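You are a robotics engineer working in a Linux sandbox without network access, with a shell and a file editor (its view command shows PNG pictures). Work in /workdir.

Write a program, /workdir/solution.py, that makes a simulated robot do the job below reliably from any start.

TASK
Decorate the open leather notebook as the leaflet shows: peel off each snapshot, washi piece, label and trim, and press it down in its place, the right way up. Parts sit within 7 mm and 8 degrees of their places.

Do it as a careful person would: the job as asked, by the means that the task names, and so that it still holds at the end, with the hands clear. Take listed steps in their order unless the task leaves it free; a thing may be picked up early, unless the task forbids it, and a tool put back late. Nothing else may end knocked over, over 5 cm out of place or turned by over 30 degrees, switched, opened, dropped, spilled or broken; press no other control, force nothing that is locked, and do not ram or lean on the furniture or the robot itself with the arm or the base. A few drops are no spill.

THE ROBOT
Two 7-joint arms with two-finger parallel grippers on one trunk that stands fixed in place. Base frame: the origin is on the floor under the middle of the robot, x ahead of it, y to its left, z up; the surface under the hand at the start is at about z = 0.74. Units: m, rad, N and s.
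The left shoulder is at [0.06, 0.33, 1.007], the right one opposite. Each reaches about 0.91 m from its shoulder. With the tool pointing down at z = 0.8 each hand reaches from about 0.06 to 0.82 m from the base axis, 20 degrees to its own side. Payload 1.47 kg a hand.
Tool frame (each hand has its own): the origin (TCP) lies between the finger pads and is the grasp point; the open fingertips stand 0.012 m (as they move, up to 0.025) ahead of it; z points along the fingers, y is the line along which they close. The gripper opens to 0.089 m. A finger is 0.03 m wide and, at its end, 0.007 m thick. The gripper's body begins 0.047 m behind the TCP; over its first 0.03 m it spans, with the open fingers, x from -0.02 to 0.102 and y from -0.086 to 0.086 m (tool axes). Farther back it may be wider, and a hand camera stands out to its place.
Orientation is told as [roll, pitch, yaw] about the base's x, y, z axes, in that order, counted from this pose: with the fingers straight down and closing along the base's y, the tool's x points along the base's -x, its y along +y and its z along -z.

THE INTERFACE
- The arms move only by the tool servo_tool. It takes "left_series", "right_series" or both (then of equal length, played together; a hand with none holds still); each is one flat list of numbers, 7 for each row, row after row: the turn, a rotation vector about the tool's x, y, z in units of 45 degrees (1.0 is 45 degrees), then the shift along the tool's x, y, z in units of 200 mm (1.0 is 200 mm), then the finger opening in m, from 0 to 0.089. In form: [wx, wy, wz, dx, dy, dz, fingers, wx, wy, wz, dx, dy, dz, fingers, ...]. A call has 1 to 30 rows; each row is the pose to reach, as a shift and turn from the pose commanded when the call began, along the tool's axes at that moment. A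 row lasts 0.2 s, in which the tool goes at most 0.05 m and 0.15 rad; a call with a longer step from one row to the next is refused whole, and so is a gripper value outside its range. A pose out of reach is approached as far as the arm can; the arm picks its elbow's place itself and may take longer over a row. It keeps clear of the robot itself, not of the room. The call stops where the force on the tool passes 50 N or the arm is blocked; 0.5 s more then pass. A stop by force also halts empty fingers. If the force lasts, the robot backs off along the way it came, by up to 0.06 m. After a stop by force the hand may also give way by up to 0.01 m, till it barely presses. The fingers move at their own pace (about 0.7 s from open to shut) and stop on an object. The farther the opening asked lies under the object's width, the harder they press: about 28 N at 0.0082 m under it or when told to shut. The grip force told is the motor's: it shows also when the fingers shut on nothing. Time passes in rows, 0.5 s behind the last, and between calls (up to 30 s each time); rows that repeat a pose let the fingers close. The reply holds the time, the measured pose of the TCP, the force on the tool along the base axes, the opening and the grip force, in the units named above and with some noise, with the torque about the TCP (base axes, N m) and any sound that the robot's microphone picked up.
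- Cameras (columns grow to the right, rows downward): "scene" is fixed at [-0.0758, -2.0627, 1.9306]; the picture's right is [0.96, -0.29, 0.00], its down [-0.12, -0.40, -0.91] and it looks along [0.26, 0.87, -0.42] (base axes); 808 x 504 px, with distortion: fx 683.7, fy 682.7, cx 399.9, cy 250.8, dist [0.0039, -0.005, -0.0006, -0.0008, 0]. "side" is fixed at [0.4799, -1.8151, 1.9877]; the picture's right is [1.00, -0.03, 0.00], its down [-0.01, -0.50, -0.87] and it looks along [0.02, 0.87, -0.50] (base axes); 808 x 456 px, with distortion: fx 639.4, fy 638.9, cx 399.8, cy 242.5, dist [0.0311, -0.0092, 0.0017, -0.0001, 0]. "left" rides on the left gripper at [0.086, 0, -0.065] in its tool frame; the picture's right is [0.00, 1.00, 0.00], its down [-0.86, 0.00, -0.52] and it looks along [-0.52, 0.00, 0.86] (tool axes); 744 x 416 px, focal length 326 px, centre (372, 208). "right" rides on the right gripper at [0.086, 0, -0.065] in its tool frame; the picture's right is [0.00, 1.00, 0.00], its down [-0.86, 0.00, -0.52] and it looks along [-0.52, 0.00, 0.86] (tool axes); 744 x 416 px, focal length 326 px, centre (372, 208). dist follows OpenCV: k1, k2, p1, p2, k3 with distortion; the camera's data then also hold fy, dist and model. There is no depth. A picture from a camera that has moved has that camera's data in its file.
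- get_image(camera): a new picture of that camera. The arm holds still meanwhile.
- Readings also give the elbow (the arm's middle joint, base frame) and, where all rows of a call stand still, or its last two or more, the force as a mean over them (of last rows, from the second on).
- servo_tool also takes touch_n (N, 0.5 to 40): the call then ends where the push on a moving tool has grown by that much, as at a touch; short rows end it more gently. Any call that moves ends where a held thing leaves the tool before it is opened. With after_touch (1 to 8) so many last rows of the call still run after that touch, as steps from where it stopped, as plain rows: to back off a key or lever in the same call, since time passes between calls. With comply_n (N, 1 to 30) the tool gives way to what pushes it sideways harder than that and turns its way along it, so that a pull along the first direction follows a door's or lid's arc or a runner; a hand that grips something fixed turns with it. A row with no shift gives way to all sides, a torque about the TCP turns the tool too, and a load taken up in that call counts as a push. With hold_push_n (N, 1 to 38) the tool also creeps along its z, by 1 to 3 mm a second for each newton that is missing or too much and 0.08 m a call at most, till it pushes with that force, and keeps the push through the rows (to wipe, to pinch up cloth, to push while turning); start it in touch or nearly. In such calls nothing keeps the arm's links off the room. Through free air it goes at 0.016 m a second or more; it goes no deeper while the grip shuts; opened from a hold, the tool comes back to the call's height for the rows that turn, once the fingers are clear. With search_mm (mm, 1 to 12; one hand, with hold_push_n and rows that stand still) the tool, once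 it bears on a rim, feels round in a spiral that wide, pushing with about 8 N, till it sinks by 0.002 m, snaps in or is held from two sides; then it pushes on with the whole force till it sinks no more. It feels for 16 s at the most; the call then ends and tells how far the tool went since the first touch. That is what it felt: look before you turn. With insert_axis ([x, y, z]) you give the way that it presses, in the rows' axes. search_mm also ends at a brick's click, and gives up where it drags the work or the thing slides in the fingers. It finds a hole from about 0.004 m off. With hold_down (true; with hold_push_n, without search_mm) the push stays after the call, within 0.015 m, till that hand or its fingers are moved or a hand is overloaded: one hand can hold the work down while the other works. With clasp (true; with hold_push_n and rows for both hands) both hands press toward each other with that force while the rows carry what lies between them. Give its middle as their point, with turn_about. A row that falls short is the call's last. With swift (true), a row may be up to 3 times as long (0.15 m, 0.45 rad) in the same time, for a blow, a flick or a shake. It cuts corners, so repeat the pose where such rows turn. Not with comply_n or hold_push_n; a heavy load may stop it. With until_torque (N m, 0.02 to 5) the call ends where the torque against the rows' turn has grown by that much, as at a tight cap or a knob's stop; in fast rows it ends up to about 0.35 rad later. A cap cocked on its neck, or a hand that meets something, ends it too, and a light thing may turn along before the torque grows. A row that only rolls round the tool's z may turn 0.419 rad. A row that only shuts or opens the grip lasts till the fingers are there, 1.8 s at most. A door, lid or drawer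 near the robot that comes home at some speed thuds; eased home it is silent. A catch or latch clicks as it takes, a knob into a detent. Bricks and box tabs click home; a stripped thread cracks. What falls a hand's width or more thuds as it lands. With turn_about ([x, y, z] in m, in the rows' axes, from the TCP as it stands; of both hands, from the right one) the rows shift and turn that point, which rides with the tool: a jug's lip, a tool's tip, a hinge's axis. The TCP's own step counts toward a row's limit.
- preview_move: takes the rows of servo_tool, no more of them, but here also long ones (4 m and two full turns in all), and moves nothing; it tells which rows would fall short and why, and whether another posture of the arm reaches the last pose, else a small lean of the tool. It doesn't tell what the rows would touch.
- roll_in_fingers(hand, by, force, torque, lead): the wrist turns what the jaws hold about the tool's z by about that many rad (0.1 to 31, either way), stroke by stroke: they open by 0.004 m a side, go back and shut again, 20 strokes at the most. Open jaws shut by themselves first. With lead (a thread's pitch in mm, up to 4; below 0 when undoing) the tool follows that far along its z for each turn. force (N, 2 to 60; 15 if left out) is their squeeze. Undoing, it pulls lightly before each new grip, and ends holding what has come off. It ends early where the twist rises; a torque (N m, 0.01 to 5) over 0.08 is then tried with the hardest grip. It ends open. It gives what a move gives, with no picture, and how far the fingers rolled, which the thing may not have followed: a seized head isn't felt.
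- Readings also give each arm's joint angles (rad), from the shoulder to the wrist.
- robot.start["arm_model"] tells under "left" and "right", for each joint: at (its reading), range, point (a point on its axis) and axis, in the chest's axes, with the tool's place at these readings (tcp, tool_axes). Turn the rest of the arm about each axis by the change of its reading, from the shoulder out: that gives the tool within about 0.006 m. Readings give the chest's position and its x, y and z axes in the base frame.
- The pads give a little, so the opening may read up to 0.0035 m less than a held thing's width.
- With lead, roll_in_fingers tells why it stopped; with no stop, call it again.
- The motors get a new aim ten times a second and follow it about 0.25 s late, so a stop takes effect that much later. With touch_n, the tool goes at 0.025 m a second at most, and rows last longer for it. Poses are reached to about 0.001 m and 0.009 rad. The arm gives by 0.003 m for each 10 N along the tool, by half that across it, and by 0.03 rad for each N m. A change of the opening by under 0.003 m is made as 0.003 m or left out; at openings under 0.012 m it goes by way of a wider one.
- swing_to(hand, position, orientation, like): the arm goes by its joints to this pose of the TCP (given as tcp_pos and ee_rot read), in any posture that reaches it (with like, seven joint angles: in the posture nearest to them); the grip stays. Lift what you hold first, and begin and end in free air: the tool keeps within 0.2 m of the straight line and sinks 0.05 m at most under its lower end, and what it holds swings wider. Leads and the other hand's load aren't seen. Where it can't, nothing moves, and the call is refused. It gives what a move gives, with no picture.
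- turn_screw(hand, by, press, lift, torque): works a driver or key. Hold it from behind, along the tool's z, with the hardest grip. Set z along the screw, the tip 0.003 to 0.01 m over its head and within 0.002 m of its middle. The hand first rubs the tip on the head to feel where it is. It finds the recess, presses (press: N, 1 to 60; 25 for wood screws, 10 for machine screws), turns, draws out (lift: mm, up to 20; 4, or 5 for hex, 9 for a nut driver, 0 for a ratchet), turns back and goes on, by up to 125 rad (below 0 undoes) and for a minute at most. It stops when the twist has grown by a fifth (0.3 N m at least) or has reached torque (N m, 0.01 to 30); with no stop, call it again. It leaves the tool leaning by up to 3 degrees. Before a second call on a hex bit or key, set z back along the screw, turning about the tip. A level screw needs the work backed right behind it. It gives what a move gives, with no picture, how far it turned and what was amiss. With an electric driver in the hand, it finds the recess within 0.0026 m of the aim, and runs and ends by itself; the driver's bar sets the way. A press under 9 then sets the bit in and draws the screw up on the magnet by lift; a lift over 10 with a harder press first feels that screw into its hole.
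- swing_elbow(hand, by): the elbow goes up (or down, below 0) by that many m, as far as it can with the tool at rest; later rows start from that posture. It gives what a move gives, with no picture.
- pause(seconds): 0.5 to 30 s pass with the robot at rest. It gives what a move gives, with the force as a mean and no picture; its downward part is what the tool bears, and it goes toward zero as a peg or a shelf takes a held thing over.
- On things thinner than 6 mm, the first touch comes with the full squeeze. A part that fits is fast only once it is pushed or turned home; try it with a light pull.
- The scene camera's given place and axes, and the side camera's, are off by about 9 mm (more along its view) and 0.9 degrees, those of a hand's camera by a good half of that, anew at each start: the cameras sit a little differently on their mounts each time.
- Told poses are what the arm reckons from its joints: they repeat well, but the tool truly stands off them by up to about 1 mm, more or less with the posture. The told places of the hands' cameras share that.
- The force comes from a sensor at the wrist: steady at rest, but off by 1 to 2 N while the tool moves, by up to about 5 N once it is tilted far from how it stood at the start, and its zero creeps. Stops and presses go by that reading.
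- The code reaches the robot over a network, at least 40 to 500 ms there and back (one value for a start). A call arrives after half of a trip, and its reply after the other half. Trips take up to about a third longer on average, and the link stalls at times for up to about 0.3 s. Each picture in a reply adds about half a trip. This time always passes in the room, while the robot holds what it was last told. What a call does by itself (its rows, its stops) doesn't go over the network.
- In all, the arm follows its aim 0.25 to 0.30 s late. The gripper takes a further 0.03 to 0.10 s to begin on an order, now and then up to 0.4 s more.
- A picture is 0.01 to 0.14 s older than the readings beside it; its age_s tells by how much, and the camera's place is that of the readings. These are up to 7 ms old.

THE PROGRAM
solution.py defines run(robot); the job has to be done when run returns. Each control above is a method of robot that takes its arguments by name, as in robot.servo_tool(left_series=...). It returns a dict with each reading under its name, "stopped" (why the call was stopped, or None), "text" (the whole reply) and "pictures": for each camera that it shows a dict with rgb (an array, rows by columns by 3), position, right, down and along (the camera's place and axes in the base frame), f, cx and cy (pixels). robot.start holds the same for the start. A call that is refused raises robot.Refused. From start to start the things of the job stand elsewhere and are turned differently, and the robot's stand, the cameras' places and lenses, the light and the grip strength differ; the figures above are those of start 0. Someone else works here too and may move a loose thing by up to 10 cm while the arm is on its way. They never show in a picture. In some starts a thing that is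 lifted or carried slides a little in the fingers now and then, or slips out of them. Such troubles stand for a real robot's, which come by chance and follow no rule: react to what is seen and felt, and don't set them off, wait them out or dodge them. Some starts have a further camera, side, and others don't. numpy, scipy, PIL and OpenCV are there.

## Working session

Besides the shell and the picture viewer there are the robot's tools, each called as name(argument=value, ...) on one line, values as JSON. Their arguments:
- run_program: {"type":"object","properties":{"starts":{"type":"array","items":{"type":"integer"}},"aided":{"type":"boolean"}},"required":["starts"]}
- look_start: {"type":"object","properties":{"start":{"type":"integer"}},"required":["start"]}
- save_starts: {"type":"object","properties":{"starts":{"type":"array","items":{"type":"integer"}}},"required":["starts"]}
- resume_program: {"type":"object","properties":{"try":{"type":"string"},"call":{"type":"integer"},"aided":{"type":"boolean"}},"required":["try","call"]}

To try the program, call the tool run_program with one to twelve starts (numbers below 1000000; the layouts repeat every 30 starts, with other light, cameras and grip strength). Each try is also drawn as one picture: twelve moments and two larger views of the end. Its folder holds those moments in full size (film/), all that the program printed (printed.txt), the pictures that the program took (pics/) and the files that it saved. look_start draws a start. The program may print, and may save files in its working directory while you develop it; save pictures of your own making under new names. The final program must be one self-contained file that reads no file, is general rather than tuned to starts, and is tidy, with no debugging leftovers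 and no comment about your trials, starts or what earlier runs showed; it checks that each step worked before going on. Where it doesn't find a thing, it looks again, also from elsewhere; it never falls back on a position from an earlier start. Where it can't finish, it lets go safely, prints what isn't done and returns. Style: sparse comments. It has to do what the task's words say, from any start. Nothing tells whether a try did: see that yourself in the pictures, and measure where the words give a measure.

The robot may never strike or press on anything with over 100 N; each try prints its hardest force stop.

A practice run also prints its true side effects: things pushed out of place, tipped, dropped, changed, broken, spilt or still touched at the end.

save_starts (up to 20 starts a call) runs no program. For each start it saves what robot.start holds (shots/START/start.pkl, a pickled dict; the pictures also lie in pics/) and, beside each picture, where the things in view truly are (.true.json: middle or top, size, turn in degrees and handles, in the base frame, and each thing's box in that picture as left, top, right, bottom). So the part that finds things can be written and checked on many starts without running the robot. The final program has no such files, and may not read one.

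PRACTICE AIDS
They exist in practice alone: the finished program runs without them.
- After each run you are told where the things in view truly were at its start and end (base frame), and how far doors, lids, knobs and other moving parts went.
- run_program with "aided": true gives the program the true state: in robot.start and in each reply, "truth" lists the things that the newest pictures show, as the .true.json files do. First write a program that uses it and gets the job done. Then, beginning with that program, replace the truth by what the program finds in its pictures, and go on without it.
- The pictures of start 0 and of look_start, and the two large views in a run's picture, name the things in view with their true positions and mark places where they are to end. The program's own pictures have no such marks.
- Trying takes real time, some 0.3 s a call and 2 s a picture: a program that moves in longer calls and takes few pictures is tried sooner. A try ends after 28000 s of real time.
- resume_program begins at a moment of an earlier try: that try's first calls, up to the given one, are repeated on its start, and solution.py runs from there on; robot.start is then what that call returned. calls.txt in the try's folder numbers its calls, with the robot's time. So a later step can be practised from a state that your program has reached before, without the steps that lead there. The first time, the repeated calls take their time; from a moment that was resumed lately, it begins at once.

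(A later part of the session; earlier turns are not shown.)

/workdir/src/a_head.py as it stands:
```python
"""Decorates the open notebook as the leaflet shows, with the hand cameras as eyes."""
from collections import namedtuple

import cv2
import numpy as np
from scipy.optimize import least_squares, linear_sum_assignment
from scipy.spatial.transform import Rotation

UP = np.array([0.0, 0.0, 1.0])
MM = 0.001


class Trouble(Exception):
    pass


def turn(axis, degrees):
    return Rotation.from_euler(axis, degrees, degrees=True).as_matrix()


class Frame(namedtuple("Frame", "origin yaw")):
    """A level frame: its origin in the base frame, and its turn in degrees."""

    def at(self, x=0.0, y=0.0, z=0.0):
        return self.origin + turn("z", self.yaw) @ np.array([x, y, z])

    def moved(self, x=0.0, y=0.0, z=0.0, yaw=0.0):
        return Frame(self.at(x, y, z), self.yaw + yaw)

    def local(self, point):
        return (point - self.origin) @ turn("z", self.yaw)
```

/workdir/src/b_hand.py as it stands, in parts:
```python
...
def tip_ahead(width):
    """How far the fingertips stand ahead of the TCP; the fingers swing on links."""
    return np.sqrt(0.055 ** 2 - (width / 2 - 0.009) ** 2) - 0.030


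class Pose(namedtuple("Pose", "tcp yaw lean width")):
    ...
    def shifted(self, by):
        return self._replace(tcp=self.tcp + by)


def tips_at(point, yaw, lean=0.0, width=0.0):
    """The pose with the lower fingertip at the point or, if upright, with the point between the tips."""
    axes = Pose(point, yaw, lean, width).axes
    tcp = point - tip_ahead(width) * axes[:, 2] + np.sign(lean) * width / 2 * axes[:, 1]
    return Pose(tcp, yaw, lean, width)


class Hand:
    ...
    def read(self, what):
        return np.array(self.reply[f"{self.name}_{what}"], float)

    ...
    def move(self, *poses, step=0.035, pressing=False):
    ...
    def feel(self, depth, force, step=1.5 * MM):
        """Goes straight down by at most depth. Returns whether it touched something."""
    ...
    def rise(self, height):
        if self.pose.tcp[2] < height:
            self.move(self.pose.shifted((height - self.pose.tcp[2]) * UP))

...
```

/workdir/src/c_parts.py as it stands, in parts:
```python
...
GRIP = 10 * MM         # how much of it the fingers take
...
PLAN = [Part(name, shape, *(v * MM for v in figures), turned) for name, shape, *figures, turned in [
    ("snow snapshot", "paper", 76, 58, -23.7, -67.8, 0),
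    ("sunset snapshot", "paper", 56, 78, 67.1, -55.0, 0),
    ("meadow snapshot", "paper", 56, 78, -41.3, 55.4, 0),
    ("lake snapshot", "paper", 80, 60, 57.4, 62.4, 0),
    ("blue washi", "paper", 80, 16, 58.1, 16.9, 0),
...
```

```bash
cd /workdir && cat exp/j2.py && cat exp/k7.py && cat exp/k12.py && cat tools/last.sh tools/geo.py tools/truth.py tools/mont.py
```

```text
np.set_printoptions(precision=4,suppress=True,linewidth=200)
def truth_of(job,key):
    for t in job.truth:
        if key in t['name']: return t
class Job:
    def __init__(self,robot):
        self.robot=robot; self.hands=[Hand(robot,n) for n in('left','right')]; self.truth=robot.start['truth']; self.known={}
    def look(self,hand,tag,part=None):
        r=self.robot.get_image(camera=hand.name)
        for t in r['truth']: self.known[t['name']]=t
        t=self.true(part.name.split()[0]) if part else None
        print(' ',tag,hand.name,'t',hand.reply['time_s'],'F',hand.read('force'),'w',hand.read('grip_width'),t and (t['centre'],t['yaw'],t['tilt'],t['foot_top_z']))
    def true(self,key):
        for n,t in self.known.items():
            if key in n: return t
    def book(self):
        t=self.true('notebook'); return Frame(np.array([*t['centre'][:2],0.753]),t['yaw']+90)
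    def source(self,part):
        t=self.true(part.name.split()[0]); yaw=t['yaw']+(0 if 'washi' in part.name or 'label' in part.name else 90)
        return Frame(np.array([*t['centre'][:2],t['foot_top_z'][0]]),yaw)
    def place(self,part): return self.book().moved(part.x,part.y,0,part.turn)
    def route(self,part,src,dst,grasp):
        if part.shape!='paper':
            return [tips_at(f.at(z=z),f.yaw+grasp.yaw) for f,z in((src,.1),(src,0),(src,.08),(dst,.1),(dst,0),(dst,.1))]
        pose=lambda f,x,y,z,lean,dy=0: tips_at(f.at(x,y,z),f.yaw+grasp.yaw+dy,lean*grasp.side)
        a,b,c=-part.length/2,part.length/2,max(0,part.width/2-15*MM)
        return [pose(src,a,0,.09,grasp.pick),pose(src,a-.01,0,-.015,grasp.pick,5),pose(src,a+.06,0,.11,grasp.pick,-5),
                pose(dst,b-.03,0,.15,grasp.lay),pose(dst,b-.03,0,.06,grasp.lay,5),pose(dst,a-.02,0,0,grasp.lay,-5),pose(dst,0,0,.11,0),
                pose(dst,a,c,0,0),pose(dst,b,c,0,0),pose(dst,b,-c,0,0),pose(dst,a,-c,0,0)]
    def choose(self,part,src,dst):
        near=lambda h: max(np.hypot(p[0]-0.06,p[1]-0.33*h.sign) for p in(src.origin,dst.origin))
        for hand in sorted(self.hands,key=lambda h:(h.pose.tcp[2]>1.25,near(h))):
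            for other in self.hands:
                if other is not hand: other.park()
            if part.shape=='paper':
                gs=[Grasp((180+90*side if hand.sign>0 else -180+90*side),side,pick,lay) for pick,lay in((22,22),(30,22),(22,12)) for side in(1,-1)]
            else: gs=[Grasp(180*hand.sign+y,0,0,0) for y in (TY,-TY)]
            for g in gs:
                if hand.reaches(self.route(part,src,dst,g)): return hand,g
        raise Trouble('out of reach')
    def paper(self,part):
        src=self.source(part); hand,g=self.choose(part,src,self.place(part)); print(part.name,hand.name,g)
        flap=part.length/3
        edge=src.moved(flap-part.length/2); yaw=src.yaw+g.yaw; dip=np.radians(90-g.pick)
        P=lambda point,w=0.0: tips_at(point,yaw,g.pick*g.side,w)
        arc=lambda t,ahead=0: edge.at(ahead-flap*np.cos(t)+GRIP*np.cos(dip),0,flap*np.sin(t)-GRIP*np.sin(dip))
        w=0.028
        hand.move(P(arc(0,-5*MM)+0.1*UP,w)); self.look(hand,'above',part)
        hand.move(P(arc(0,-5*MM)+0.025*UP,w))
        hand.move(P(arc(0,-5*MM),w),*[P(arc(t,0.5*MM*(t>0)),w) for t in np.linspace(0,dip,5)],step=0.005); self.look(hand,'scoop',part)
        T=arc(dip,0.5*MM)
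        hand.move(P(T,0.02),P(T,0.012),P(T),P(T),pressing=True); self.look(hand,'shut',part)
        L=part.length-flap
        for x,z in ((.1,.3),(.22,.5),(.35,.7),(.45,.85),(.5,.95),(.55,1.1)):
            hand.move(P(T+edge.at(x*L,0,z*L)-edge.origin),step=0.004,pressing=True); print('    peel',x,z,hand.read('force'),hand.read('grip_width'))
        hand.rise(0.85+part.length+0.0); self.look(hand,'peeled',part)
        dst=self.place(part); hinge=dst.moved(flap-part.length/2); yaw=dst.yaw+g.yaw; dip=np.radians(90-g.lay)
        P=lambda x,z,w=0.0: tips_at(hinge.at(x-(flap-GRIP)*np.cos(dip),0,z+(flap-GRIP)*np.sin(dip)),yaw,g.lay*g.side,w)
        x0,z0=L*(1-np.cos(dip)),L*np.sin(dip); H=L*dip/3
        hand.move(P(x0,z0+0.085)); hand.move(P(x0,z0+0.02)); self.look(hand,'over',part)
        hand.move(P(x0,z0),P(0.55*x0,0.85*z0),P(0.3*H*dip,H),P(0,0.0),step=0.005,pressing=True); self.look(hand,'laid',part)
        hand.move(hand.pose._replace(width=0.012),hand.pose._replace(width=0.024),hand.pose._replace(width=0.024),pressing=True); self.look(hand,'open',part)
        Q=lambda x,z: tips_at(hinge.at(x,0,z),yaw,g.lay*g.side,0.024)
        hand.move(Q(-flap,0.004),Q(-flap-0.012,0.004),step=0.004); self.look(hand,'back',part)
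        hand.move(Q(-flap-0.012,0.03),tips_at(dst.at(z=0.11),yaw,0,0.0)); self.look(hand,'free',part)
        self.press(hand,part,yaw)
    def press(self,hand,part,yaw):
        dst=self.place(part); a=part.length/2-6*MM; c=max(0,part.width/2-15*MM)
        xs=np.linspace(a,-a,3); ys=np.array([0.])
        F=[]; first=True
        for x in xs:
            for y in ys:
                P=lambda z: tips_at(dst.at(x,y,z),yaw)
                if first: hand.move(P(0.012)); first=False
                up=hand.pose._replace(tcp=np.r_[hand.pose.tcp[:2],P(0.005).tcp[2]])
                hand.move(up,up,P(0.005),P(0.001),P(-0.003),P(-0.006),P(-0.006),pressing=True); F.append(hand.read('force'))
            ys=ys[::-1]
        print('  F',np.array(F).T.round(0))
        hand.move(hand.pose.shifted(0.02*UP)); hand.move(tips_at(dst.at(z=0.11),yaw)); self.look(hand,'pressed',part); self.report(part)
    def report(self,part):
        s=self.source(part); d=self.place(part); print('  RESULT',part.name,(d.local(s.origin)*1e3).round(1),s.yaw-d.yaw,'book',self.book(),self.true('board')['centre'],self.true('board')['yaw'])
    def trim(self,part):
        src=self.source(part); hand,g=self.choose(part,src,self.place(part)); print(part.name,hand.name,g)
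        span=part.width if TY==0 else part.length; w=span+0.010
        P=lambda f,z,w: tips_at(f.at(z=z),f.yaw+g.yaw,0,w)
        hand.move(P(src,0.1,w)); self.look(hand,'above',part)
        hand.move(P(src,0.012,w)); t=hand.move(P(src,-0.004,w),step=0.002,touch=2.5); print('  touch',t,hand.reply['stopped'],hand.pose.tcp[2]-tip_ahead(w))
        hand.move(hand.pose.shifted(1.2*MM*UP)); self.look(hand,'down',part)
        hand.move(hand.pose._replace(width=span-0.002),hand.pose._replace(width=span-0.008),pressing=True); self.look(hand,'shut',part)
        for k in range(5):
            hand.move(hand.pose.shifted(2*MM*UP),pressing=True); print('   lift',hand.read('force'),hand.read('tcp_pos'),hand.read('grip_width'),hand.read('gripper_force'))
        hand.rise(0.88); self.look(hand,'lifted',part)
        dst=self.place(part); w=hand.pose.width
        hand.move(P(dst,0.1,w)); hand.move(P(dst,0.012,w)); self.look(hand,'over',part)
        t=hand.move(P(dst,-0.005,w),step=0.002,touch=4); print('  touch',t,hand.reply['stopped'],hand.pose.tcp[2]-tip_ahead(span))
        hand.move(hand.pose.shifted(-4*MM*UP),pressing=True); self.look(hand,'set',part)
        hand.move(hand.pose.shifted(3*MM*UP),pressing=True)
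        hand.move(hand.pose._replace(width=span+0.006),pressing=True); self.look(hand,'open',part)
        hand.move(hand.pose.shifted(0.02*UP),step=0.005); hand.move(P(dst,0.02,0.0),P(dst,0.012,0.0))
        hand.move(P(dst,TRIM-0.008,0),P(dst,TRIM-0.008,0),step=0.004,pressing=True); print('  F',hand.read('force'))
        hand.move(P(dst,0.02,0)); hand.move(P(dst,0.11,0)); self.look(hand,'pressed',part); self.report(part)
Grasp=namedtuple('Grasp','yaw side pick lay')
TY=0
def run(robot):
    job=Job(robot)
    for h in job.hands:
        h.park(); job.look(h,'park')
    for part in PLAN:
        try: (job.paper if part.shape=='paper' else job.trim)(part)
        except Trouble as e:
            print('TROUBLE',e)
            for h in job.hands:
                print(h.reply['text'][-200:]); h.resync(); h.rise(0.95)

    for h in job.hands: h.park()
    job.look(job.hands[0],'end')
    for part in PLAN: job.report(part)
np.set_printoptions(precision=2,suppress=True,linewidth=200)
def tr(robot,key,cam='right'):
    T=robot.get_image(camera=cam)['truth']
    b=[t for t in T if 'board' in t['name']]
    t=[t for t in T if key in t['name']][0]; t['b']=b and (b[0]['foot_top_z'],b[0]['tilt']); return t
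def attempt(robot,h,key,length,lean,grip):
    yaw=-90; dip=np.radians(90-lean); flap=length/3
    P=lambda point,w=0.0,l=lean: tips_at(point,yaw,l,w)
    t=tr(robot,key); src=Frame(np.array([*t['centre'][:2],0.819]),0); edge=src.moved(flap-length/2)
    arc=lambda t,ahead=0: edge.at(ahead-flap*np.cos(t)+grip*np.cos(dip),0,flap*np.sin(t)-grip*np.sin(dip))
    w=0.028
    hand=h
    if not h.reaches([P(arc(0,-15*MM)+0.05*UP,w),P(arc(0,-5*MM),w),P(arc(dip))]): print('no reach',lean); return
    hand.move(P(arc(0,-15*MM)+0.05*UP,w)); hand.move(P(arc(0,-15*MM),w),step=0.01)
    hand.move(P(arc(0,-5*MM),w),*[P(arc(t,0),w) for t in np.linspace(0,dip,5)],step=0.005)
    T=arc(dip,0)
    hand.move(P(T,0.02),P(T,0.012),P(T),P(T),pressing=True)
    t=tr(robot,key); print('ATTEMPT',key,lean,grip,h.read('force'),h.read('grip_width'),t['centre'],t['tilt'],t['foot_top_z'],h.read('joint angles'))
    def show(tag,r):
        t=tr(robot,key); print('  ',tag,r['right_force'],r['right_ft_torque'],r['right_grip_width'],r['stopped'],t['yaw'],t['tilt'],t['foot_top_z'],t['b']); return t['tilt']>0
    free=False; a=0
    for d in (2,2,-6,-2):
        a+=d; free=show(a,robot.servo_tool(right_series=[0,0,d/45,0,0,0,0.0]*2))
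        if free: break
    show(0,robot.servo_tool(right_series=[0,0,-a/45,0,0,0,0.0]*2))
    if free:
        h.move(h.pose.shifted(np.array([0.01,0,0.06])),step=0.005); print('PEELED',tr(robot,key)['foot_top_z']); return True
    h.move(h.pose._replace(width=0.03),pressing=True); h.move(h.pose.shifted(np.array([-0.025,0,0])),step=0.005); h.move(h.pose.shifted(0.07*UP))
def run(robot):
    robot.start=robot.servo_tool(right_series=[0,0,0,0,0,0,0.028])
    h=Hand(robot,'right'); h.pose=h.pose._replace(width=0.028,yaw=h.pose.yaw-360*round((h.pose.yaw+90)/360))
    for lean in (22,30,37,44,52):
        try:
            if attempt(robot,h,KEY,LEN,lean,0.012): break
        except Trouble as e: print(e); h.rise(0.9)
KEY,LEN='sunset',0.056
Grasp=namedtuple('Grasp','yaw side pick lay')
SRC=dict(lake=(.058,.297,.819),meadow=(.046,.192,.819),sunset=(.046,-.192,.819),snow=(.056,-.297,.819),yellow=(.045,.382,.819),pink=(.045,-.382,.819),
 beige=(-.092,.215,.787),teal=(-.092,.165,.787),red=(-.092,-.165,.787),blue=(-.092,-.215,.787),wax=(-.103,.29,.787),gold=(-.102,.36,.787),purple=(-.103,-.29,.787),mint=(-.103,-.36,.787))
def route(part,src,dst,grasp):
    pose=lambda f,x,y,z,lean,dy=0: tips_at(f.at(x,y,z),f.yaw+grasp.yaw+dy,lean*grasp.side)
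    a,b,c=-part.length/2,part.length/2,max(0,part.width/2-15*MM)
    return [pose(src,0,0,.12,0),pose(src,a-.01,0,.06,grasp.pick),pose(src,a-.008,0,-.012,grasp.pick,4),pose(src,a+.04,0,.08,grasp.pick,-4),
            pose(dst,b-.03,0,.15,grasp.lay),pose(dst,b-.03,0,.06,grasp.lay,4),pose(dst,a+.01,0,0,grasp.lay,-4),pose(dst,a,0,0,-4),
            pose(dst,a,c,0,0),pose(dst,b,c,0,0),pose(dst,b,-c,0,0),pose(dst,a,-c,0,0),pose(dst,0,0,.11,0)]
def run(robot):
    hands=[Hand(robot,n) for n in('left','right')]
    for h in hands: h.park()
    for N in [(.44,-.05),(.44,0),(.44,.05),(.44,.1),(.49,-.05),(.49,.05),(.49,.15),(.54,-.05),(.54,.1),(.59,0),(.59,.15)]:
        line=f'{N}'
        for part in PLAN[:10]:
            k=part.name.split()[0]; s=SRC[k]; src=Frame(np.array([N[0]+s[0],N[1]+s[1],s[2]]),0); dst=Frame(np.array([*N,.753]),0).moved(part.x,part.y,0,part.turn)
            line+=f' {k}:'
            for h in hands:
                for side in(1,-1):
                    best='--'
                    for pick in ((58,50,42,34) if part.length<0.06 else (40,32,22,14)):
                        g=Grasp(180*h.sign+90*side,side,pick,22 if pick>14 else 14)
                        if h.reaches(route(part,src,dst,g)): best=str(90-pick); break
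                    line+=best+','
        print(line)
#!/bin/bash
# last.sh [hand] : print + montage of last run
d=$(ls -d /workdir/runs/* | tail -1); echo $d
python3 /workdir/tools/mont.py -c ${2:-3} -x 130 110 620 416 $(ls $d/pics/*_${1:-left}.png | grep -v 000_ | tail -n ${3:-15})
import json,numpy as np,cv2
def load(f):
    P=json.load(open(f[:-4]+'.json')); P={k:(np.array(v) if isinstance(v,list) else v) for k,v in P.items()}
    P['rgb']=cv2.imread(f)[...,::-1].copy(); return P
def proj(P,X):
    d=np.asarray(X)-P['position']; z=d@P['along']
    return np.stack([P['cx']+P['f']*(d@P['right'])/z,P['cy']+P['f']*(d@P['down'])/z],-1)
def ray(P,u,v):
    d=P['along']+(u-P['cx'])/P['f']*P['right']+(v-P['cy'])/P['f']*P['down']; return d/np.linalg.norm(d)
def tri(obs):
    A=np.zeros((3,3));b=np.zeros(3)
    for P,u,v in obs:
        d=ray(P,u,v);M=np.eye(3)-np.outer(d,d);A+=M;b+=M@P['position']
    return np.linalg.solve(A,b)
def onz(P,u,v,z):
    d=ray(P,u,v); return P['position']+d*(z-P['position'][2])/d[2]
def ortho(P,z,x0,x1,y0,y1,s):
    xs=np.arange(x1,x0,-s); ys=np.arange(y1,y0,-s)
    X=np.stack(np.broadcast_arrays(xs[:,None],ys[None,:],z),-1)
    m=proj(P,X).astype(np.float32)
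    return cv2.remap(P['rgb'][...,::-1],m[...,0],m[...,1],cv2.INTER_CUBIC)
import json,glob,sys
def truth(s):
    d={}
    for f in glob.glob(f'/workdir/shots/{s}/pics/*.true.json'):
        for t in json.load(open(f))['things']: d[t['name']]=t
    return d
if __name__=='__main__':
    for s in map(int,sys.argv[1:]):
        d=truth(s); print('START',s)
        for n,t in sorted(d.items(),key=lambda a:(round(a[1]['centre'][2],2),a[1]['centre'][1])): print('  ',n,t['centre'],t['size'],t['yaw'],t['tilt'])
import cv2,numpy as np,sys
def mont(fs,cols=2,out='/workdir/view/a.png',rot=False,scale=1,crop=None):
    ims=[cv2.imread(f) if isinstance(f,str) else f for f in fs]
    if crop: ims=[i[crop[1]:crop[3],crop[0]:crop[2]] for i in ims]
    if rot: ims=[np.ascontiguousarray(i[::-1,::-1]) for i in ims]
    if scale!=1: ims=[cv2.resize(i,None,fx=scale,fy=scale,interpolation=cv2.INTER_CUBIC if scale>1 else cv2.INTER_AREA) for i in ims]
    h=max(i.shape[0] for i in ims); w=max(i.shape[1] for i in ims)
    ims=[cv2.copyMakeBorder(i,0,h-i.shape[0],0,w-i.shape[1],0) for i in ims]
    while len(ims)%cols: ims.append(ims[0]*0)
    cv2.imwrite(out,np.vstack([np.hstack(ims[i:i+cols]) for i in range(0,len(ims),cols)]))
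if __name__=='__main__':
    import argparse
    a=argparse.ArgumentParser(); a.add_argument('f',nargs='+'); a.add_argument('-c',type=int,default=2); a.add_argument('-r',action='store_true'); a.add_argument('-s',type=float,default=1); a.add_argument('-o',default='/workdir/view/a.png'); a.add_argument('-x',type=int,nargs=4)
    a=a.parse_args(); mont(a.f,a.c,a.o,a.r,a.s,a.x)
```

View /workdir/start0/pics/000_scene.png

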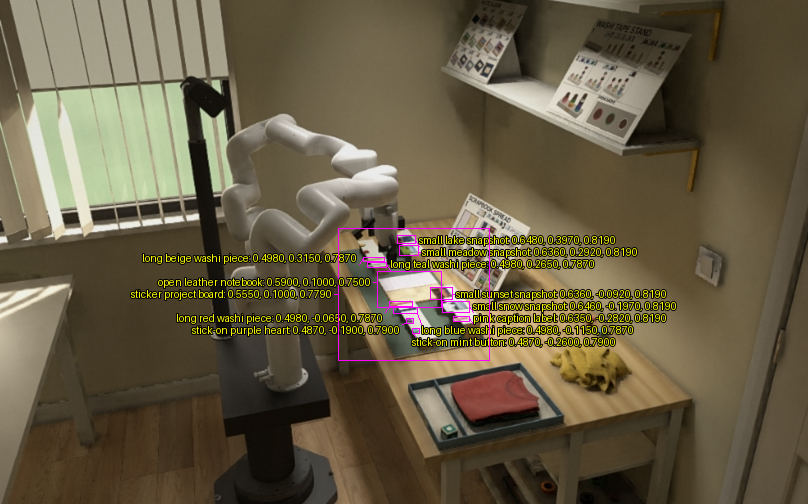

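```bash
cd /workdir && python3 tools/truth.py 4; cat runs/030_start4/calls.txt | head -60; ls runs | tail -20; cat tools/mk.sh
```

```text
START 4
   open leather notebook [0.44, 0.1, 0.75] [0.228, 0.216, 0.006] -90.0 0
   sticker project board [0.405, 0.1, 0.779] [0.86, 0.32, 0.079] -90.0 0
   stick-on mint button [0.337, -0.26, 0.79] [0.022, 0.022, 0.005] -90.0 0
   stick-on purple heart [0.337, -0.19, 0.79] [0.026, 0.023, 0.005] -90.0 0
   long blue washi piece [0.348, -0.115, 0.787] [0.08, 0.016, 0.0] 0.0 0
   long red washi piece [0.348, -0.065, 0.787] [0.08, 0.016, 0.0] 0.0 0
   long teal washi piece [0.348, 0.265, 0.787] [0.08, 0.016, 0.0] 0.0 0
   long beige washi piece [0.348, 0.315, 0.787] [0.08, 0.016, 0.0] 0.0 0
   stick-on wax seal [0.337, 0.39, 0.79] [0.025, 0.025, 0.005] -90.0 0
   stick-on gold star [0.338, 0.46, 0.79] [0.027, 0.026, 0.005] -90.0 0
   pink caption label [0.485, -0.282, 0.819] [0.05, 0.018, 0.0] 0.0 0
   small snow snapshot [0.496, -0.197, 0.819] [0.058, 0.076, 0.0] -90.0 0
   small sunset snapshot [0.486, -0.092, 0.819] [0.078, 0.056, 0.0] -90.0 0
   small meadow snapshot [0.486, 0.292, 0.819] [0.078, 0.056, 0.0] -90.0 0
   small lake snapshot [0.498, 0.397, 0.819] [0.06, 0.08, 0.0] -90.0 0
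   yellow caption label [0.485, 0.482, 0.819] [0.05, 0.018, 0.0] 0.0 0
1 6.3 s servo_tool
2 7.5 s swing_to
3 7.6 s get_image
4 13.9 s servo_tool
5 15.5 s swing_to
6 15.6 s get_image
7 15.7 s preview_move
8 19.4 s servo_tool
9 19.5 s get_image
10 20.9 s servo_tool
11 24.7 s servo_tool
12 24.8 s get_image
13 26.3 s servo_tool
14 26.5 s get_image
15 28.2 s servo_tool
16 29.4 s servo_tool
17 31.0 s servo_tool
18 32.2 s servo_tool
19 33.3 s servo_tool
20 34.5 s servo_tool
21 35.4 s servo_tool
22 35.5 s get_image
23 37.6 s servo_tool
24 38.8 s servo_tool
25 38.9 s get_image
26 43.4 s servo_tool
27 43.5 s get_image
28 45.3 s servo_tool
29 45.4 s get_image
30 47.5 s servo_tool
31 47.7 s get_image
32 49.4 s servo_tool
33 49.5 s get_image
34 50.8 s servo_tool
35 52.9 s servo_tool
36 55.0 s servo_tool
37 57.0 s servo_tool
38 57.9 s servo_tool
39 59.1 s servo_tool
40 59.3 s get_image
41 59.5 s preview_move
42 61.1 s servo_tool
43 61.2 s get_image
44 62.6 s servo_tool
45 66.4 s servo_tool
46 66.5 s get_image
47 68.0 s servo_tool
48 68.2 s get_image
49 69.5 s servo_tool
50 71.0 s servo_tool
51 71.5 s servo_tool
52 72.8 s servo_tool
53 72.9 s preview_move
54 73.0 s preview_move
55 73.1 s preview_move
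56 76.0 s servo_tool
57 76.1 s get_image
58 77.4 s servo_tool
59 80.5 s servo_tool
60 80.6 s get_image
028_start4
029_start4
030_start4
031_start4
032_start4
033_start4
034_start4
035_start4
036_start4
037_start4
038_start4
039_start4
040_start4
041_start4
042_start4
043_start4
044_start4
045_start4
046_start4
047_start4
#!/bin/bash
cat /workdir/tools/base.py /workdir/tools/kin.py /workdir/tools/more.py /workdir/tools/more2.py "$@" > /workdir/solution.py
```

```bash
cd /workdir && ls runs/030_start4/pics/*.png | head -40 | xargs -n1 basename | tr '\n' ' '; python3 tools/mont.py -c 2 $(ls runs/030_start4/pics/*.png | grep -v 000_ | head -8)
```

```text
000_left.png 000_right.png 000_scene.png 000_side.png 004_left.png 008_right.png 012_right.png 016_right.png 018_right.png 027_right.png 031_right.png 034_right.png 036_right.png 038_right.png 041_right.png 049_right.png 053_right.png 057_right.png 059_right.png 069_right.png 073_right.png 075_right.png 094_left.png 098_left.png 101_left.png 110_left.png 114_left.png 116_left.png 119_left.png 121_left.png 123_left.png 131_left.png 135_left.png 138_left.png 140_left.png 149_left.png 153_left.png 155_left.png 157_left.png 160_left.png 
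```

View /workdir/view/a.png

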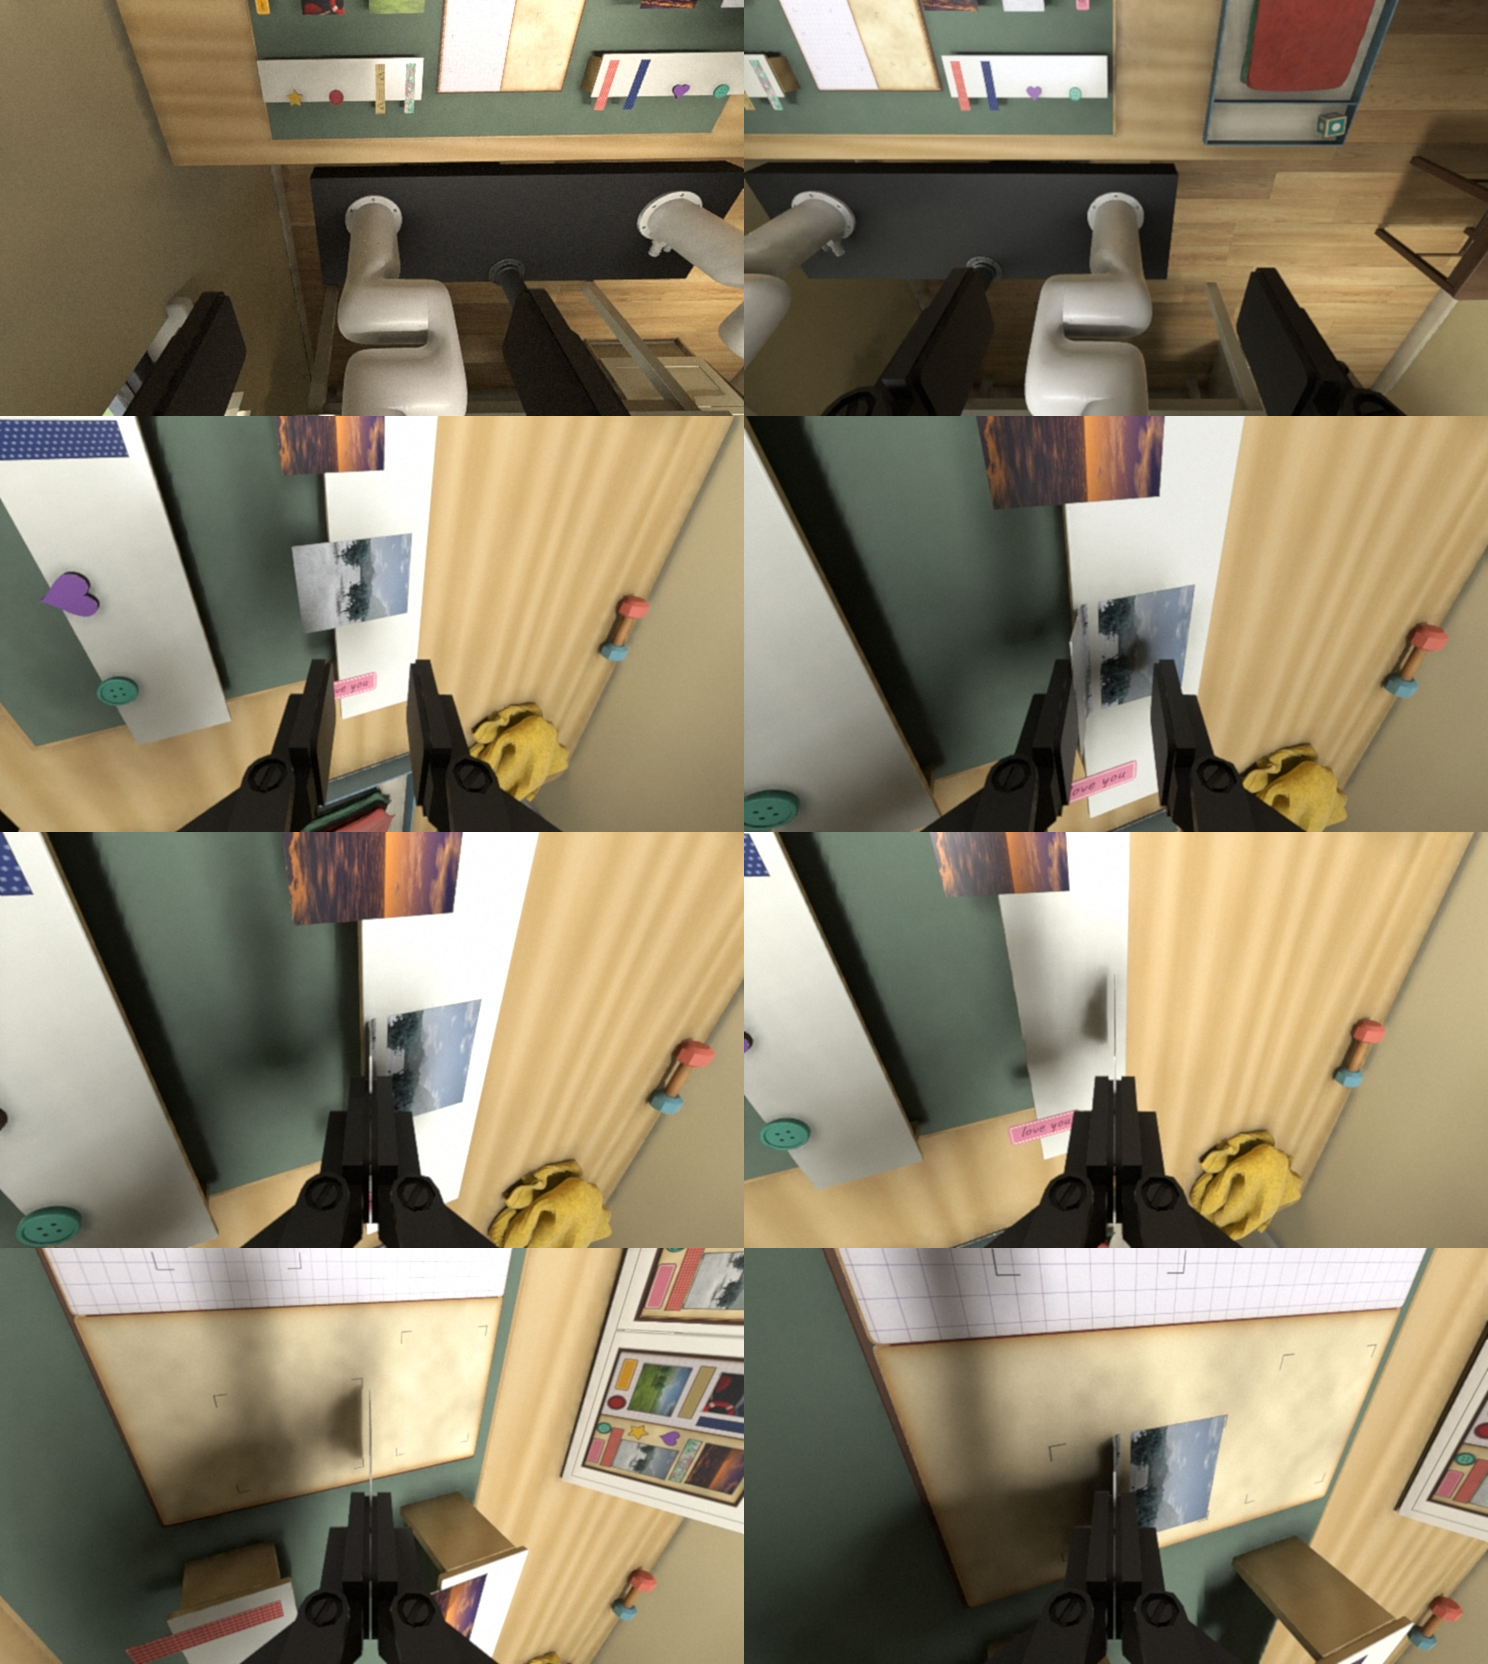

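```bash
cd /workdir && cat runs/030_start4/printed.txt | cut -c1-200 | sed -n 1,200p | grep -n -A22 "^blue"; sed -n 120,140p runs/030_start4/calls.txt
```

```text
77:blue washi left Grasp(yaw=270, side=1, pick=22, lay=22)
78-  above left t 142.2 F [-0.2 -0.3  0.3] w 0.0281 ([0.353, -0.114, 0.787], 0.0, 0, [0.787, 0.787])
79-  scoop left t 147.5 F [-0.1 -0.2  0.3] w 0.0281 ([0.362, -0.114, 0.8], 0.0, 0, [0.787, 0.812])
80-  shut left t 149.1 F [-0.6 -0.9  2.7] w 0.0004 ([0.361, -0.115, 0.799], 0.0, 0, [0.787, 0.812])
81-    peel 0.1 0.3 [-0.2  0.   0.6] 0.0004
82-    peel 0.22 0.5 [-0.1 -0.4  0. ] 0.0004
83-    peel 0.35 0.7 [-0.3 -0.3  0.3] 0.0004
84-    peel 0.45 0.85 [-0.1 -0.1  0.5] 0.0004
85-    peel 0.5 0.95 [-0.3 -0.9  0.5] 0.0004
86-    peel 0.55 1.1 [-0.3  0.   0.3] 0.0004
87-  peeled left t 158.5 F [-0.4 -0.5  0.6] w 0.0004 ([0.374, -0.113, 0.879], 2.0, 70, [0.841, 0.916])
88-  over left t 162.2 F [-0.4 -0.4  0.7] w 0.0004 ([0.528, 0.118, 0.808], 2.0, 70, [0.771, 0.846])
89-  laid left t 166.8 F [0.3 1.  4.1] w 0.0004 ([0.514, 0.117, 0.766], 0.0, 4, [0.753, 0.778])
90-  open left t 168.6 F [-0.3 -0.2  0.4] w 0.024 ([0.509, 0.117, 0.762], -1.0, 13, [0.753, 0.772])
91-  back left t 170.8 F [-0.5 -0.3  0.4] w 0.024 ([0.488, 0.117, 0.759], -1.0, 9, [0.753, 0.765])
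92-  free left t 172.7 F [0.4 0.3 0. ] w 0.0004 ([0.503, 0.117, 0.832], -74.0, 90, [0.792, 0.872])
93-TROUBLE the left hand fell short: out of reach
94-llow a turn about the tool's z of: [5.76, -1.745]
95-chest position: [-0.0002, -0.0001, 1.007]
96-chest axes: [[1.0, 0.0, 0.0001], [0.0, 1.0, 0.0001], [-0.0001, -0.0001, 1.0]]
97-head pan, tilt: [0.187, 0.983]
98-Traceback (most recent call last):
99-  File "solution.py", line 271, in run
120 153.9 s servo_tool
121 155.1 s servo_tool
122 156.2 s servo_tool
123 157.4 s servo_tool
124 158.5 s servo_tool
125 158.6 s get_image
126 161.0 s servo_tool
127 162.2 s servo_tool
128 162.3 s get_image
129 166.8 s servo_tool
130 166.9 s get_image
131 168.6 s servo_tool
132 168.7 s get_image
133 170.8 s servo_tool
134 170.9 s get_image
135 172.7 s servo_tool
136 172.8 s get_image
137 174.1 s servo_tool
138 175.8 s servo_tool
```

```bash
cd /workdir && cat > exp/k13.py <<'E'
np.set_printoptions(precision=4,suppress=True,linewidth=200)
def run(robot):
    robot.start=robot.servo_tool(left_series=[0,0,0,0,0,0,0.0])
    h=Hand(robot,'left'); h.pose=h.pose._replace(width=0.0,yaw=h.pose.yaw-360*round((h.pose.yaw-270)/360))
    def show(tag):
        T=robot.get_image(camera='left')['truth']; t=[t for t in T if 'blue' in t['name']][0]; b=[t for t in T if 'notebook' in t['name']][0]
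        print(tag,h.read('force'),h.read('grip_width'),'tipz',round(h.read('tcp_pos')[2]-tip_ahead(0)-.753,4),t['centre'],t['yaw'],t['tilt'],t['foot_top_z'],b['centre'],b['yaw']); return b
    b=show('start')
    part=PLAN[4]; flap=part.length/3; dst=Frame(np.array([*b['centre'][:2],.753]),b['yaw']+90).moved(part.x,part.y); hinge=dst.moved(flap-part.length/2)
    def P(dip,r,w=0.0): 
        d=np.radians(dip); return tips_at(hinge.at(-r*np.cos(d),0,r*np.sin(d)),270,90-dip,w)
    r=flap-GRIP
    h.move(P(80,r),P(93,r),pressing=True); show('upright')
    h.move(P(93,0.008),step=0.003,pressing=True); show('slid')
    h.move(P(93,0.002),step=0.003,pressing=True); show('slid')
    for depth in (2,4,7,12):
        h.move(P(93,-depth*MM),P(93,-depth*MM),step=0.003,pressing=True); show(f'press{depth}')
        h.move(P(93,0.003),P(93,0.003),step=0.003,pressing=True); show('  up')
E
cat src/a_head.py src/b_hand.py src/c_parts.py exp/k13.py > solution.py
```

```text
(no output)
```

resume_program(try="030_start4", call=130, aided=true)

```text
start 4: the program ran to its end; ended at 186 s after 24 calls; force stops 0; side effects: spread dotted is still touched; picture: runs/048_start4/film.png
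truly, at the start (base frame, m): small lake snapshot middle [0.498, 0.397, 0.819], turned -90.0 degrees; small meadow snapshot middle [0.486, 0.292, 0.819], turned -90.0 degrees; small sunset snapshot middle [0.486, -0.092, 0.819], turned -90.0 degrees; small snow snapshot middle [0.496, -0.197, 0.819], turned -90.0 degrees; long beige washi piece middle [0.348, 0.315, 0.787], turned 0.0 degrees; long teal washi piece middle [0.348, 0.265, 0.787], turned 0.0 degrees; long red washi piece middle [0.348, -0.065, 0.787], turned 0.0 degrees; long blue washi piece middle [0.348, -0.115, 0.787], turned 0.0 degrees; yellow caption label middle [0.485, 0.482, 0.819], turned 0.0 degrees; pink caption label middle [0.485, -0.282, 0.819], turned 0.0 degrees; stick-on wax seal middle [0.337, 0.39, 0.79], turned -90.0 degrees; stick-on gold star middle [0.338, 0.46, 0.79], turned -90.0 degrees; stick-on purple heart middle [0.337, -0.19, 0.79], turned -90.0 degrees; stick-on mint button middle [0.337, -0.26, 0.79], turned -90.0 degrees; sticker project board middle [0.405, 0.1, 0.779], turned -90.0 degrees; open leather notebook middle [0.44, 0.1, 0.75], turned -90.0 degrees
truly, at the end (base frame, m): small lake snapshot middle [0.506, 0.397, 0.819], turned -90.0 degrees; small meadow snapshot middle [0.493, 0.293, 0.819], turned -90.0 degrees; small sunset snapshot middle [0.491, -0.091, 0.819], turned -90.0 degrees; small snow snapshot middle [0.419, 0.034, 0.753], turned -90.0 degrees; long beige washi piece middle [0.355, 0.316, 0.787], turned 0.0 degrees; long teal washi piece middle [0.355, 0.266, 0.787], turned 0.0 degrees; long red washi piece middle [0.354, -0.064, 0.787], turned 0.0 degrees; long blue washi piece middle [0.515, 0.119, 0.767], turned 0.0 degrees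; yellow caption label middle [0.493, 0.483, 0.819], turned 0.0 degrees; pink caption label middle [0.49, -0.281, 0.819], turned 0.0 degrees; stick-on wax seal middle [0.345, 0.391, 0.79], turned -90.0 degrees; stick-on gold star middle [0.346, 0.461, 0.79], turned -90.0 degrees; stick-on purple heart middle [0.342, -0.189, 0.79], turned -90.0 degrees; stick-on mint button middle [0.342, -0.259, 0.79], turned -90.0 degrees; open leather notebook middle [0.444, 0.102, 0.75], turned -90.0 degrees; sticker project board middle [0.411, 0.101, 0.779], turned -90.0 degrees
start [0.2 0.8 3.7] 0.0004 tipz 0.0146 [0.513, 0.117, 0.766] 0.0 4 [0.753, 0.778] [0.445, 0.101, 0.75] -90.0
upright [0.4 0.2 3.5] 0.0004 tipz 0.0161 [0.514, 0.117, 0.766] 0.0 0 [0.753, 0.78] [0.444, 0.101, 0.75] -90.0
slid [-1.   0.3  8.3] 0.0004 tipz 0.0108 [0.514, 0.117, 0.766] 0.0 0 [0.753, 0.78] [0.444, 0.101, 0.75] -90.0
slid [0.  0.1 6.8] 0.0004 tipz 0.004 [0.514, 0.117, 0.766] 0.0 0 [0.753, 0.78] [0.444, 0.101, 0.75] -90.0
press2 [-0.4  0.1  7.8] 0.0004 tipz 0.0004 [0.514, 0.117, 0.766] 0.0 0 [0.753, 0.78] [0.444, 0.101, 0.75] -90.0
  up [-0.5 -1.2  0.2] 0.0004 tipz 0.0014 [0.514, 0.119, 0.767] 0.0 2 [0.753, 0.781] [0.444, 0.102, 0.75] -90.0
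press4 [-3.8  2.2 12.7] 0.0004 tipz 0.0003 [0.515, 0.118, 0.766] 0.0 0 [0.753, 0.78] [0.444, 0.102, 0.75] -90.0
  up [ 0.4  0.2 -1.1] 0.0004 tipz 0.001 [0.515, 0.119, 0.767] 0.0 1 [0.753, 0.781] [0.444, 0.102, 0.75] -90.0
press7 [-5.7  3.4 16.8] 0.0004 tipz 0.0003 [0.515, 0.118, 0.766] 0.0 0 [0.753, 0.78] [0.444, 0.102, 0.75] -90.0
  up [0.3 0.1 0.1] 0.0004 tipz 0.0015 [0.515, 0.118, 0.767] 0.0 3 [0.753, 0.781] [0.444, 0.102, 0.75] -90.0
press12 [-8.8  4.4 26.3] 0.0004 tipz 0.0001 [0.516, 0.118, 0.766] 0.0 0 [0.753, 0.78] [0.444, 0.102, 0.75] -90.0
  up [-0.3  0.2  0.1] 0.0004 tipz 0.0022 [0.515, 0.119, 0.767] 0.0 4 [0.753, 0.782] [0.444, 0.102, 0.75] -90.0
```

```bash
cd /workdir && cat > exp/k14.py <<'E'
np.set_printoptions(precision=4,suppress=True,linewidth=200)
def run(robot):
    robot.start=robot.servo_tool(right_series=[0,0,0,0,0,0,0.04])
    h=Hand(robot,'right'); h.pose=h.pose._replace(width=0.04,yaw=h.pose.yaw-360*round((h.pose.yaw+180)/360))
    def show(tag,key='button'):
        T=robot.get_image(camera='right')['truth']; g=lambda k:([t for t in T if k in t['name']] or [None])[0]; t=g(key); b=g('notebook'); d=g('board')
        print(tag,h.read('force'),h.read('grip_width'),'tipz',round(h.read('tcp_pos')[2]-tip_ahead(h.read('grip_width')),4),t and (t['centre'],t['yaw'],t['tilt'],t['foot_top_z']),b and (b['centre'],b['yaw'],b['tilt']),d and d['centre'])
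    src=Frame(np.array([.337,-.26,.787]),0); span=0.022; w=span+0.012
    P=lambda f,z,w: tips_at(f.at(z=z),f.yaw-180,0,w)
    h.move(P(src,0.1,w)); show('above')
    h.move(P(src,0.010,w)); t=h.feel(0.014,3); show(f'touch{t}')
    h.move(h.pose.shifted(1.0*MM*UP),pressing=True); show('down')
    h.move(h.pose._replace(width=span-0.002),h.pose._replace(width=span-0.008),pressing=True); show('shut')
    for k in range(6):
        h.move(h.pose.shifted(1.5*MM*UP),pressing=True); show('lift')
    h.rise(0.88); show('lifted')
    dst=Frame(np.array([.44-.0916,.1-.0243,.753]),0); w=h.pose.width
    h.move(P(dst,0.1,w)); h.move(P(dst,0.012,w)); show('over')
    t=h.feel(0.016,3); show(f'touch{t}')
    base=h.pose
    for d in (0,2,5,10):
        h.move(base.shifted(-d*MM*UP),base.shifted(-d*MM*UP),pressing=True); show(f'press{d}')
        h.move(base.shifted(4*MM*UP),base.shifted(4*MM*UP),pressing=True); show('   up')
E
cat src/a_head.py src/b_hand.py src/c_parts.py exp/k14.py > solution.py
```

```text
(no output)
```

resume_program(try="030_start4", call=6, aided=true)

```text
start 4: the program ran to its end; ended at 54 s after 45 calls; force stops 0; side effects: spread button is still touched; picture: runs/049_start4/film.png
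truly, at the start (base frame, m): small lake snapshot middle [0.498, 0.397, 0.819], turned -90.0 degrees; small meadow snapshot middle [0.486, 0.292, 0.819], turned -90.0 degrees; small sunset snapshot middle [0.486, -0.092, 0.819], turned -90.0 degrees; small snow snapshot middle [0.496, -0.197, 0.819], turned -90.0 degrees; long beige washi piece middle [0.348, 0.315, 0.787], turned 0.0 degrees; long teal washi piece middle [0.348, 0.265, 0.787], turned 0.0 degrees; long red washi piece middle [0.348, -0.065, 0.787], turned 0.0 degrees; long blue washi piece middle [0.348, -0.115, 0.787], turned 0.0 degrees; yellow caption label middle [0.485, 0.482, 0.819], turned 0.0 degrees; pink caption label middle [0.485, -0.282, 0.819], turned 0.0 degrees; stick-on wax seal middle [0.337, 0.39, 0.79], turned -90.0 degrees; stick-on gold star middle [0.338, 0.46, 0.79], turned -90.0 degrees; stick-on purple heart middle [0.337, -0.19, 0.79], turned -90.0 degrees; stick-on mint button middle [0.337, -0.26, 0.79], turned -90.0 degrees; sticker project board middle [0.405, 0.1, 0.779], turned -90.0 degrees; open leather notebook middle [0.44, 0.1, 0.75], turned -90.0 degrees
truly, at the end (base frame, m): small lake snapshot middle [0.498, 0.397, 0.819], turned -90.0 degrees; small meadow snapshot middle [0.486, 0.292, 0.819], turned -90.0 degrees; small sunset snapshot middle [0.486, -0.092, 0.819], turned -90.0 degrees; small snow snapshot middle [0.496, -0.197, 0.819], turned -90.0 degrees; long beige washi piece middle [0.348, 0.315, 0.787], turned 0.0 degrees; long teal washi piece middle [0.348, 0.265, 0.787], turned 0.0 degrees; long red washi piece middle [0.348, -0.065, 0.787], turned 0.0 degrees; long blue washi piece middle [0.348, -0.115, 0.787], turned 0.0 degrees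; yellow caption label middle [0.485, 0.482, 0.819], turned 0.0 degrees; pink caption label middle [0.485, -0.282, 0.819], turned 0.0 degrees; stick-on wax seal middle [0.337, 0.39, 0.79], turned -90.0 degrees; stick-on gold star middle [0.338, 0.46, 0.79], turned -90.0 degrees; stick-on purple heart middle [0.337, -0.19, 0.79], turned -90.0 degrees; stick-on mint button middle [0.35, 0.077, 0.761], turned -89.0 degrees; sticker project board middle [0.405, 0.1, 0.779], turned -90.0 degrees; open leather notebook middle [0.44, 0.1, 0.75], turned -90.0 degrees
846 ([0.337, -0.259, 0.788], -89.0, 0, [0.786, 0.791]) ([0.44, 0.1, 0.749], -90.0, 0) [0.405, 0.1, 0.778]
lift [-3.2 -1.5  7.8] 0.022 tipz 0.7867 ([0.337, -0.259, 0.79], -89.0, 0, [0.788, 0.793]) ([0.44, 0.1, 0.75], -90.0, 0) [0.405, 0.1, 0.779]
lift [-1.2 -1.1  4. ] 0.022 tipz 0.7871 ([0.337, -0.259, 0.791], -89.0, 0, [0.788, 0.793]) ([0.44, 0.1, 0.75], -90.0, 0) [0.405, 0.1, 0.779]
lift [0.1 0.1 0. ] 0.022 tipz 0.7881 ([0.337, -0.259, 0.792], -89.0, 0, [0.789, 0.794]) ([0.44, 0.1, 0.75], -90.0, 0) [0.405, 0.1, 0.779]
lift [-0.3  0.  -0.3] 0.022 tipz 0.7897 ([0.337, -0.259, 0.794], -89.0, 0, [0.791, 0.796]) ([0.44, 0.1, 0.75], -90.0, 0) [0.405, 0.1, 0.779]
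lift [-0.1  0.2 -0.6] 0.022 tipz 0.7911 ([0.337, -0.259, 0.795], -89.0, 0, [0.792, 0.797]) ([0.44, 0.1, 0.75], -90.0, 0) [0.405, 0.1, 0.779]
lift [ 0.1  0.1 -0.6] 0.022 tipz 0.7924 ([0.337, -0.259, 0.796], -89.0, 0, [0.793, 0.798]) ([0.44, 0.1, 0.75], -90.0, 0) [0.405, 0.1, 0.779]
lifted [-0.1  0.1 -0.5] 0.022 tipz 0.8553 ([0.337, -0.26, 0.859], -89.0, 0, [0.856, 0.861]) ([0.44, 0.1, 0.75], -90.0, 0) [0.405, 0.1, 0.779]
over [ 0.2  0.  -0.4] 0.022 tipz 0.7656 ([0.35, 0.077, 0.77], -89.0, 0, [0.767, 0.772]) ([0.44, 0.1, 0.75], -90.0, 0) [0.405, 0.1, 0.779]
touchTrue [0.5 0.  0.2] 0.022 tipz 0.7533 ([0.35, 0.077, 0.757], -89.0, 0, [0.754, 0.759]) ([0.44, 0.1, 0.75], -90.0, 0) [0.405, 0.1, 0.779]
press0 [ 0.5 -0.2 -0.1] 0.022 tipz 0.7533 ([0.35, 0.077, 0.757], -89.0, 0, [0.754, 0.759]) ([0.44, 0.1, 0.75], -90.0, 0) [0.405, 0.1, 0.779]
   up [ 0.   0.2 -0.2] 0.022 tipz 0.7566 ([0.349, 0.077, 0.76], -89.0, 0, [0.758, 0.763]) ([0.44, 0.1, 0.75], -90.0, 0) [0.405, 0.1, 0.779]
press2 [-0.8 -1.6  3. ] 0.022 tipz 0.7531 ([0.349, 0.077, 0.757], -89.0, 0, [0.754, 0.759]) ([0.44, 0.1, 0.75], -90.0, 0) [0.405, 0.1, 0.779]
   up [-0.2  0.3 -0.1] 0.022 tipz 0.7572 ([0.349, 0.077, 0.761], -89.0, 0, [0.758, 0.763]) ([0.44, 0.1, 0.75], -90.0, 0) [0.405, 0.1, 0.779]
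press5 [-2.6 -3.1 10.6] 0.022 tipz 0.7531 ([0.349, 0.077, 0.757], -89.0, 0, [0.754, 0.759]) ([0.44, 0.1, 0.75], -90.0, 0) [0.405, 0.1, 0.779]
   up [-0.1  0.1 -0.1] 0.022 tipz 0.7571 ([0.35, 0.076, 0.761], -89.0, 0, [0.758, 0.763]) ([0.44, 0.1, 0.75], -90.0, 0) [0.405, 0.1, 0.779]
press10 [ -6.1 -10.   22.2] 0.022 tipz 0.7528 ([0.35, 0.077, 0.757], -89.0, 0, [0.754, 0.759]) ([0.44, 0.1, 0.75], -90.0, 0) [0.405, 0.1, 0.779]
   up [-0.1 -0.1 -0.3] 0.022 tipz 0.7569 ([0.35, 0.077, 0.761], -89.0, 0, [0.758, 0.763]) ([0.44, 0.1, 0.75], -90.0, 0) [0.405, 0.1, 0.779]
```

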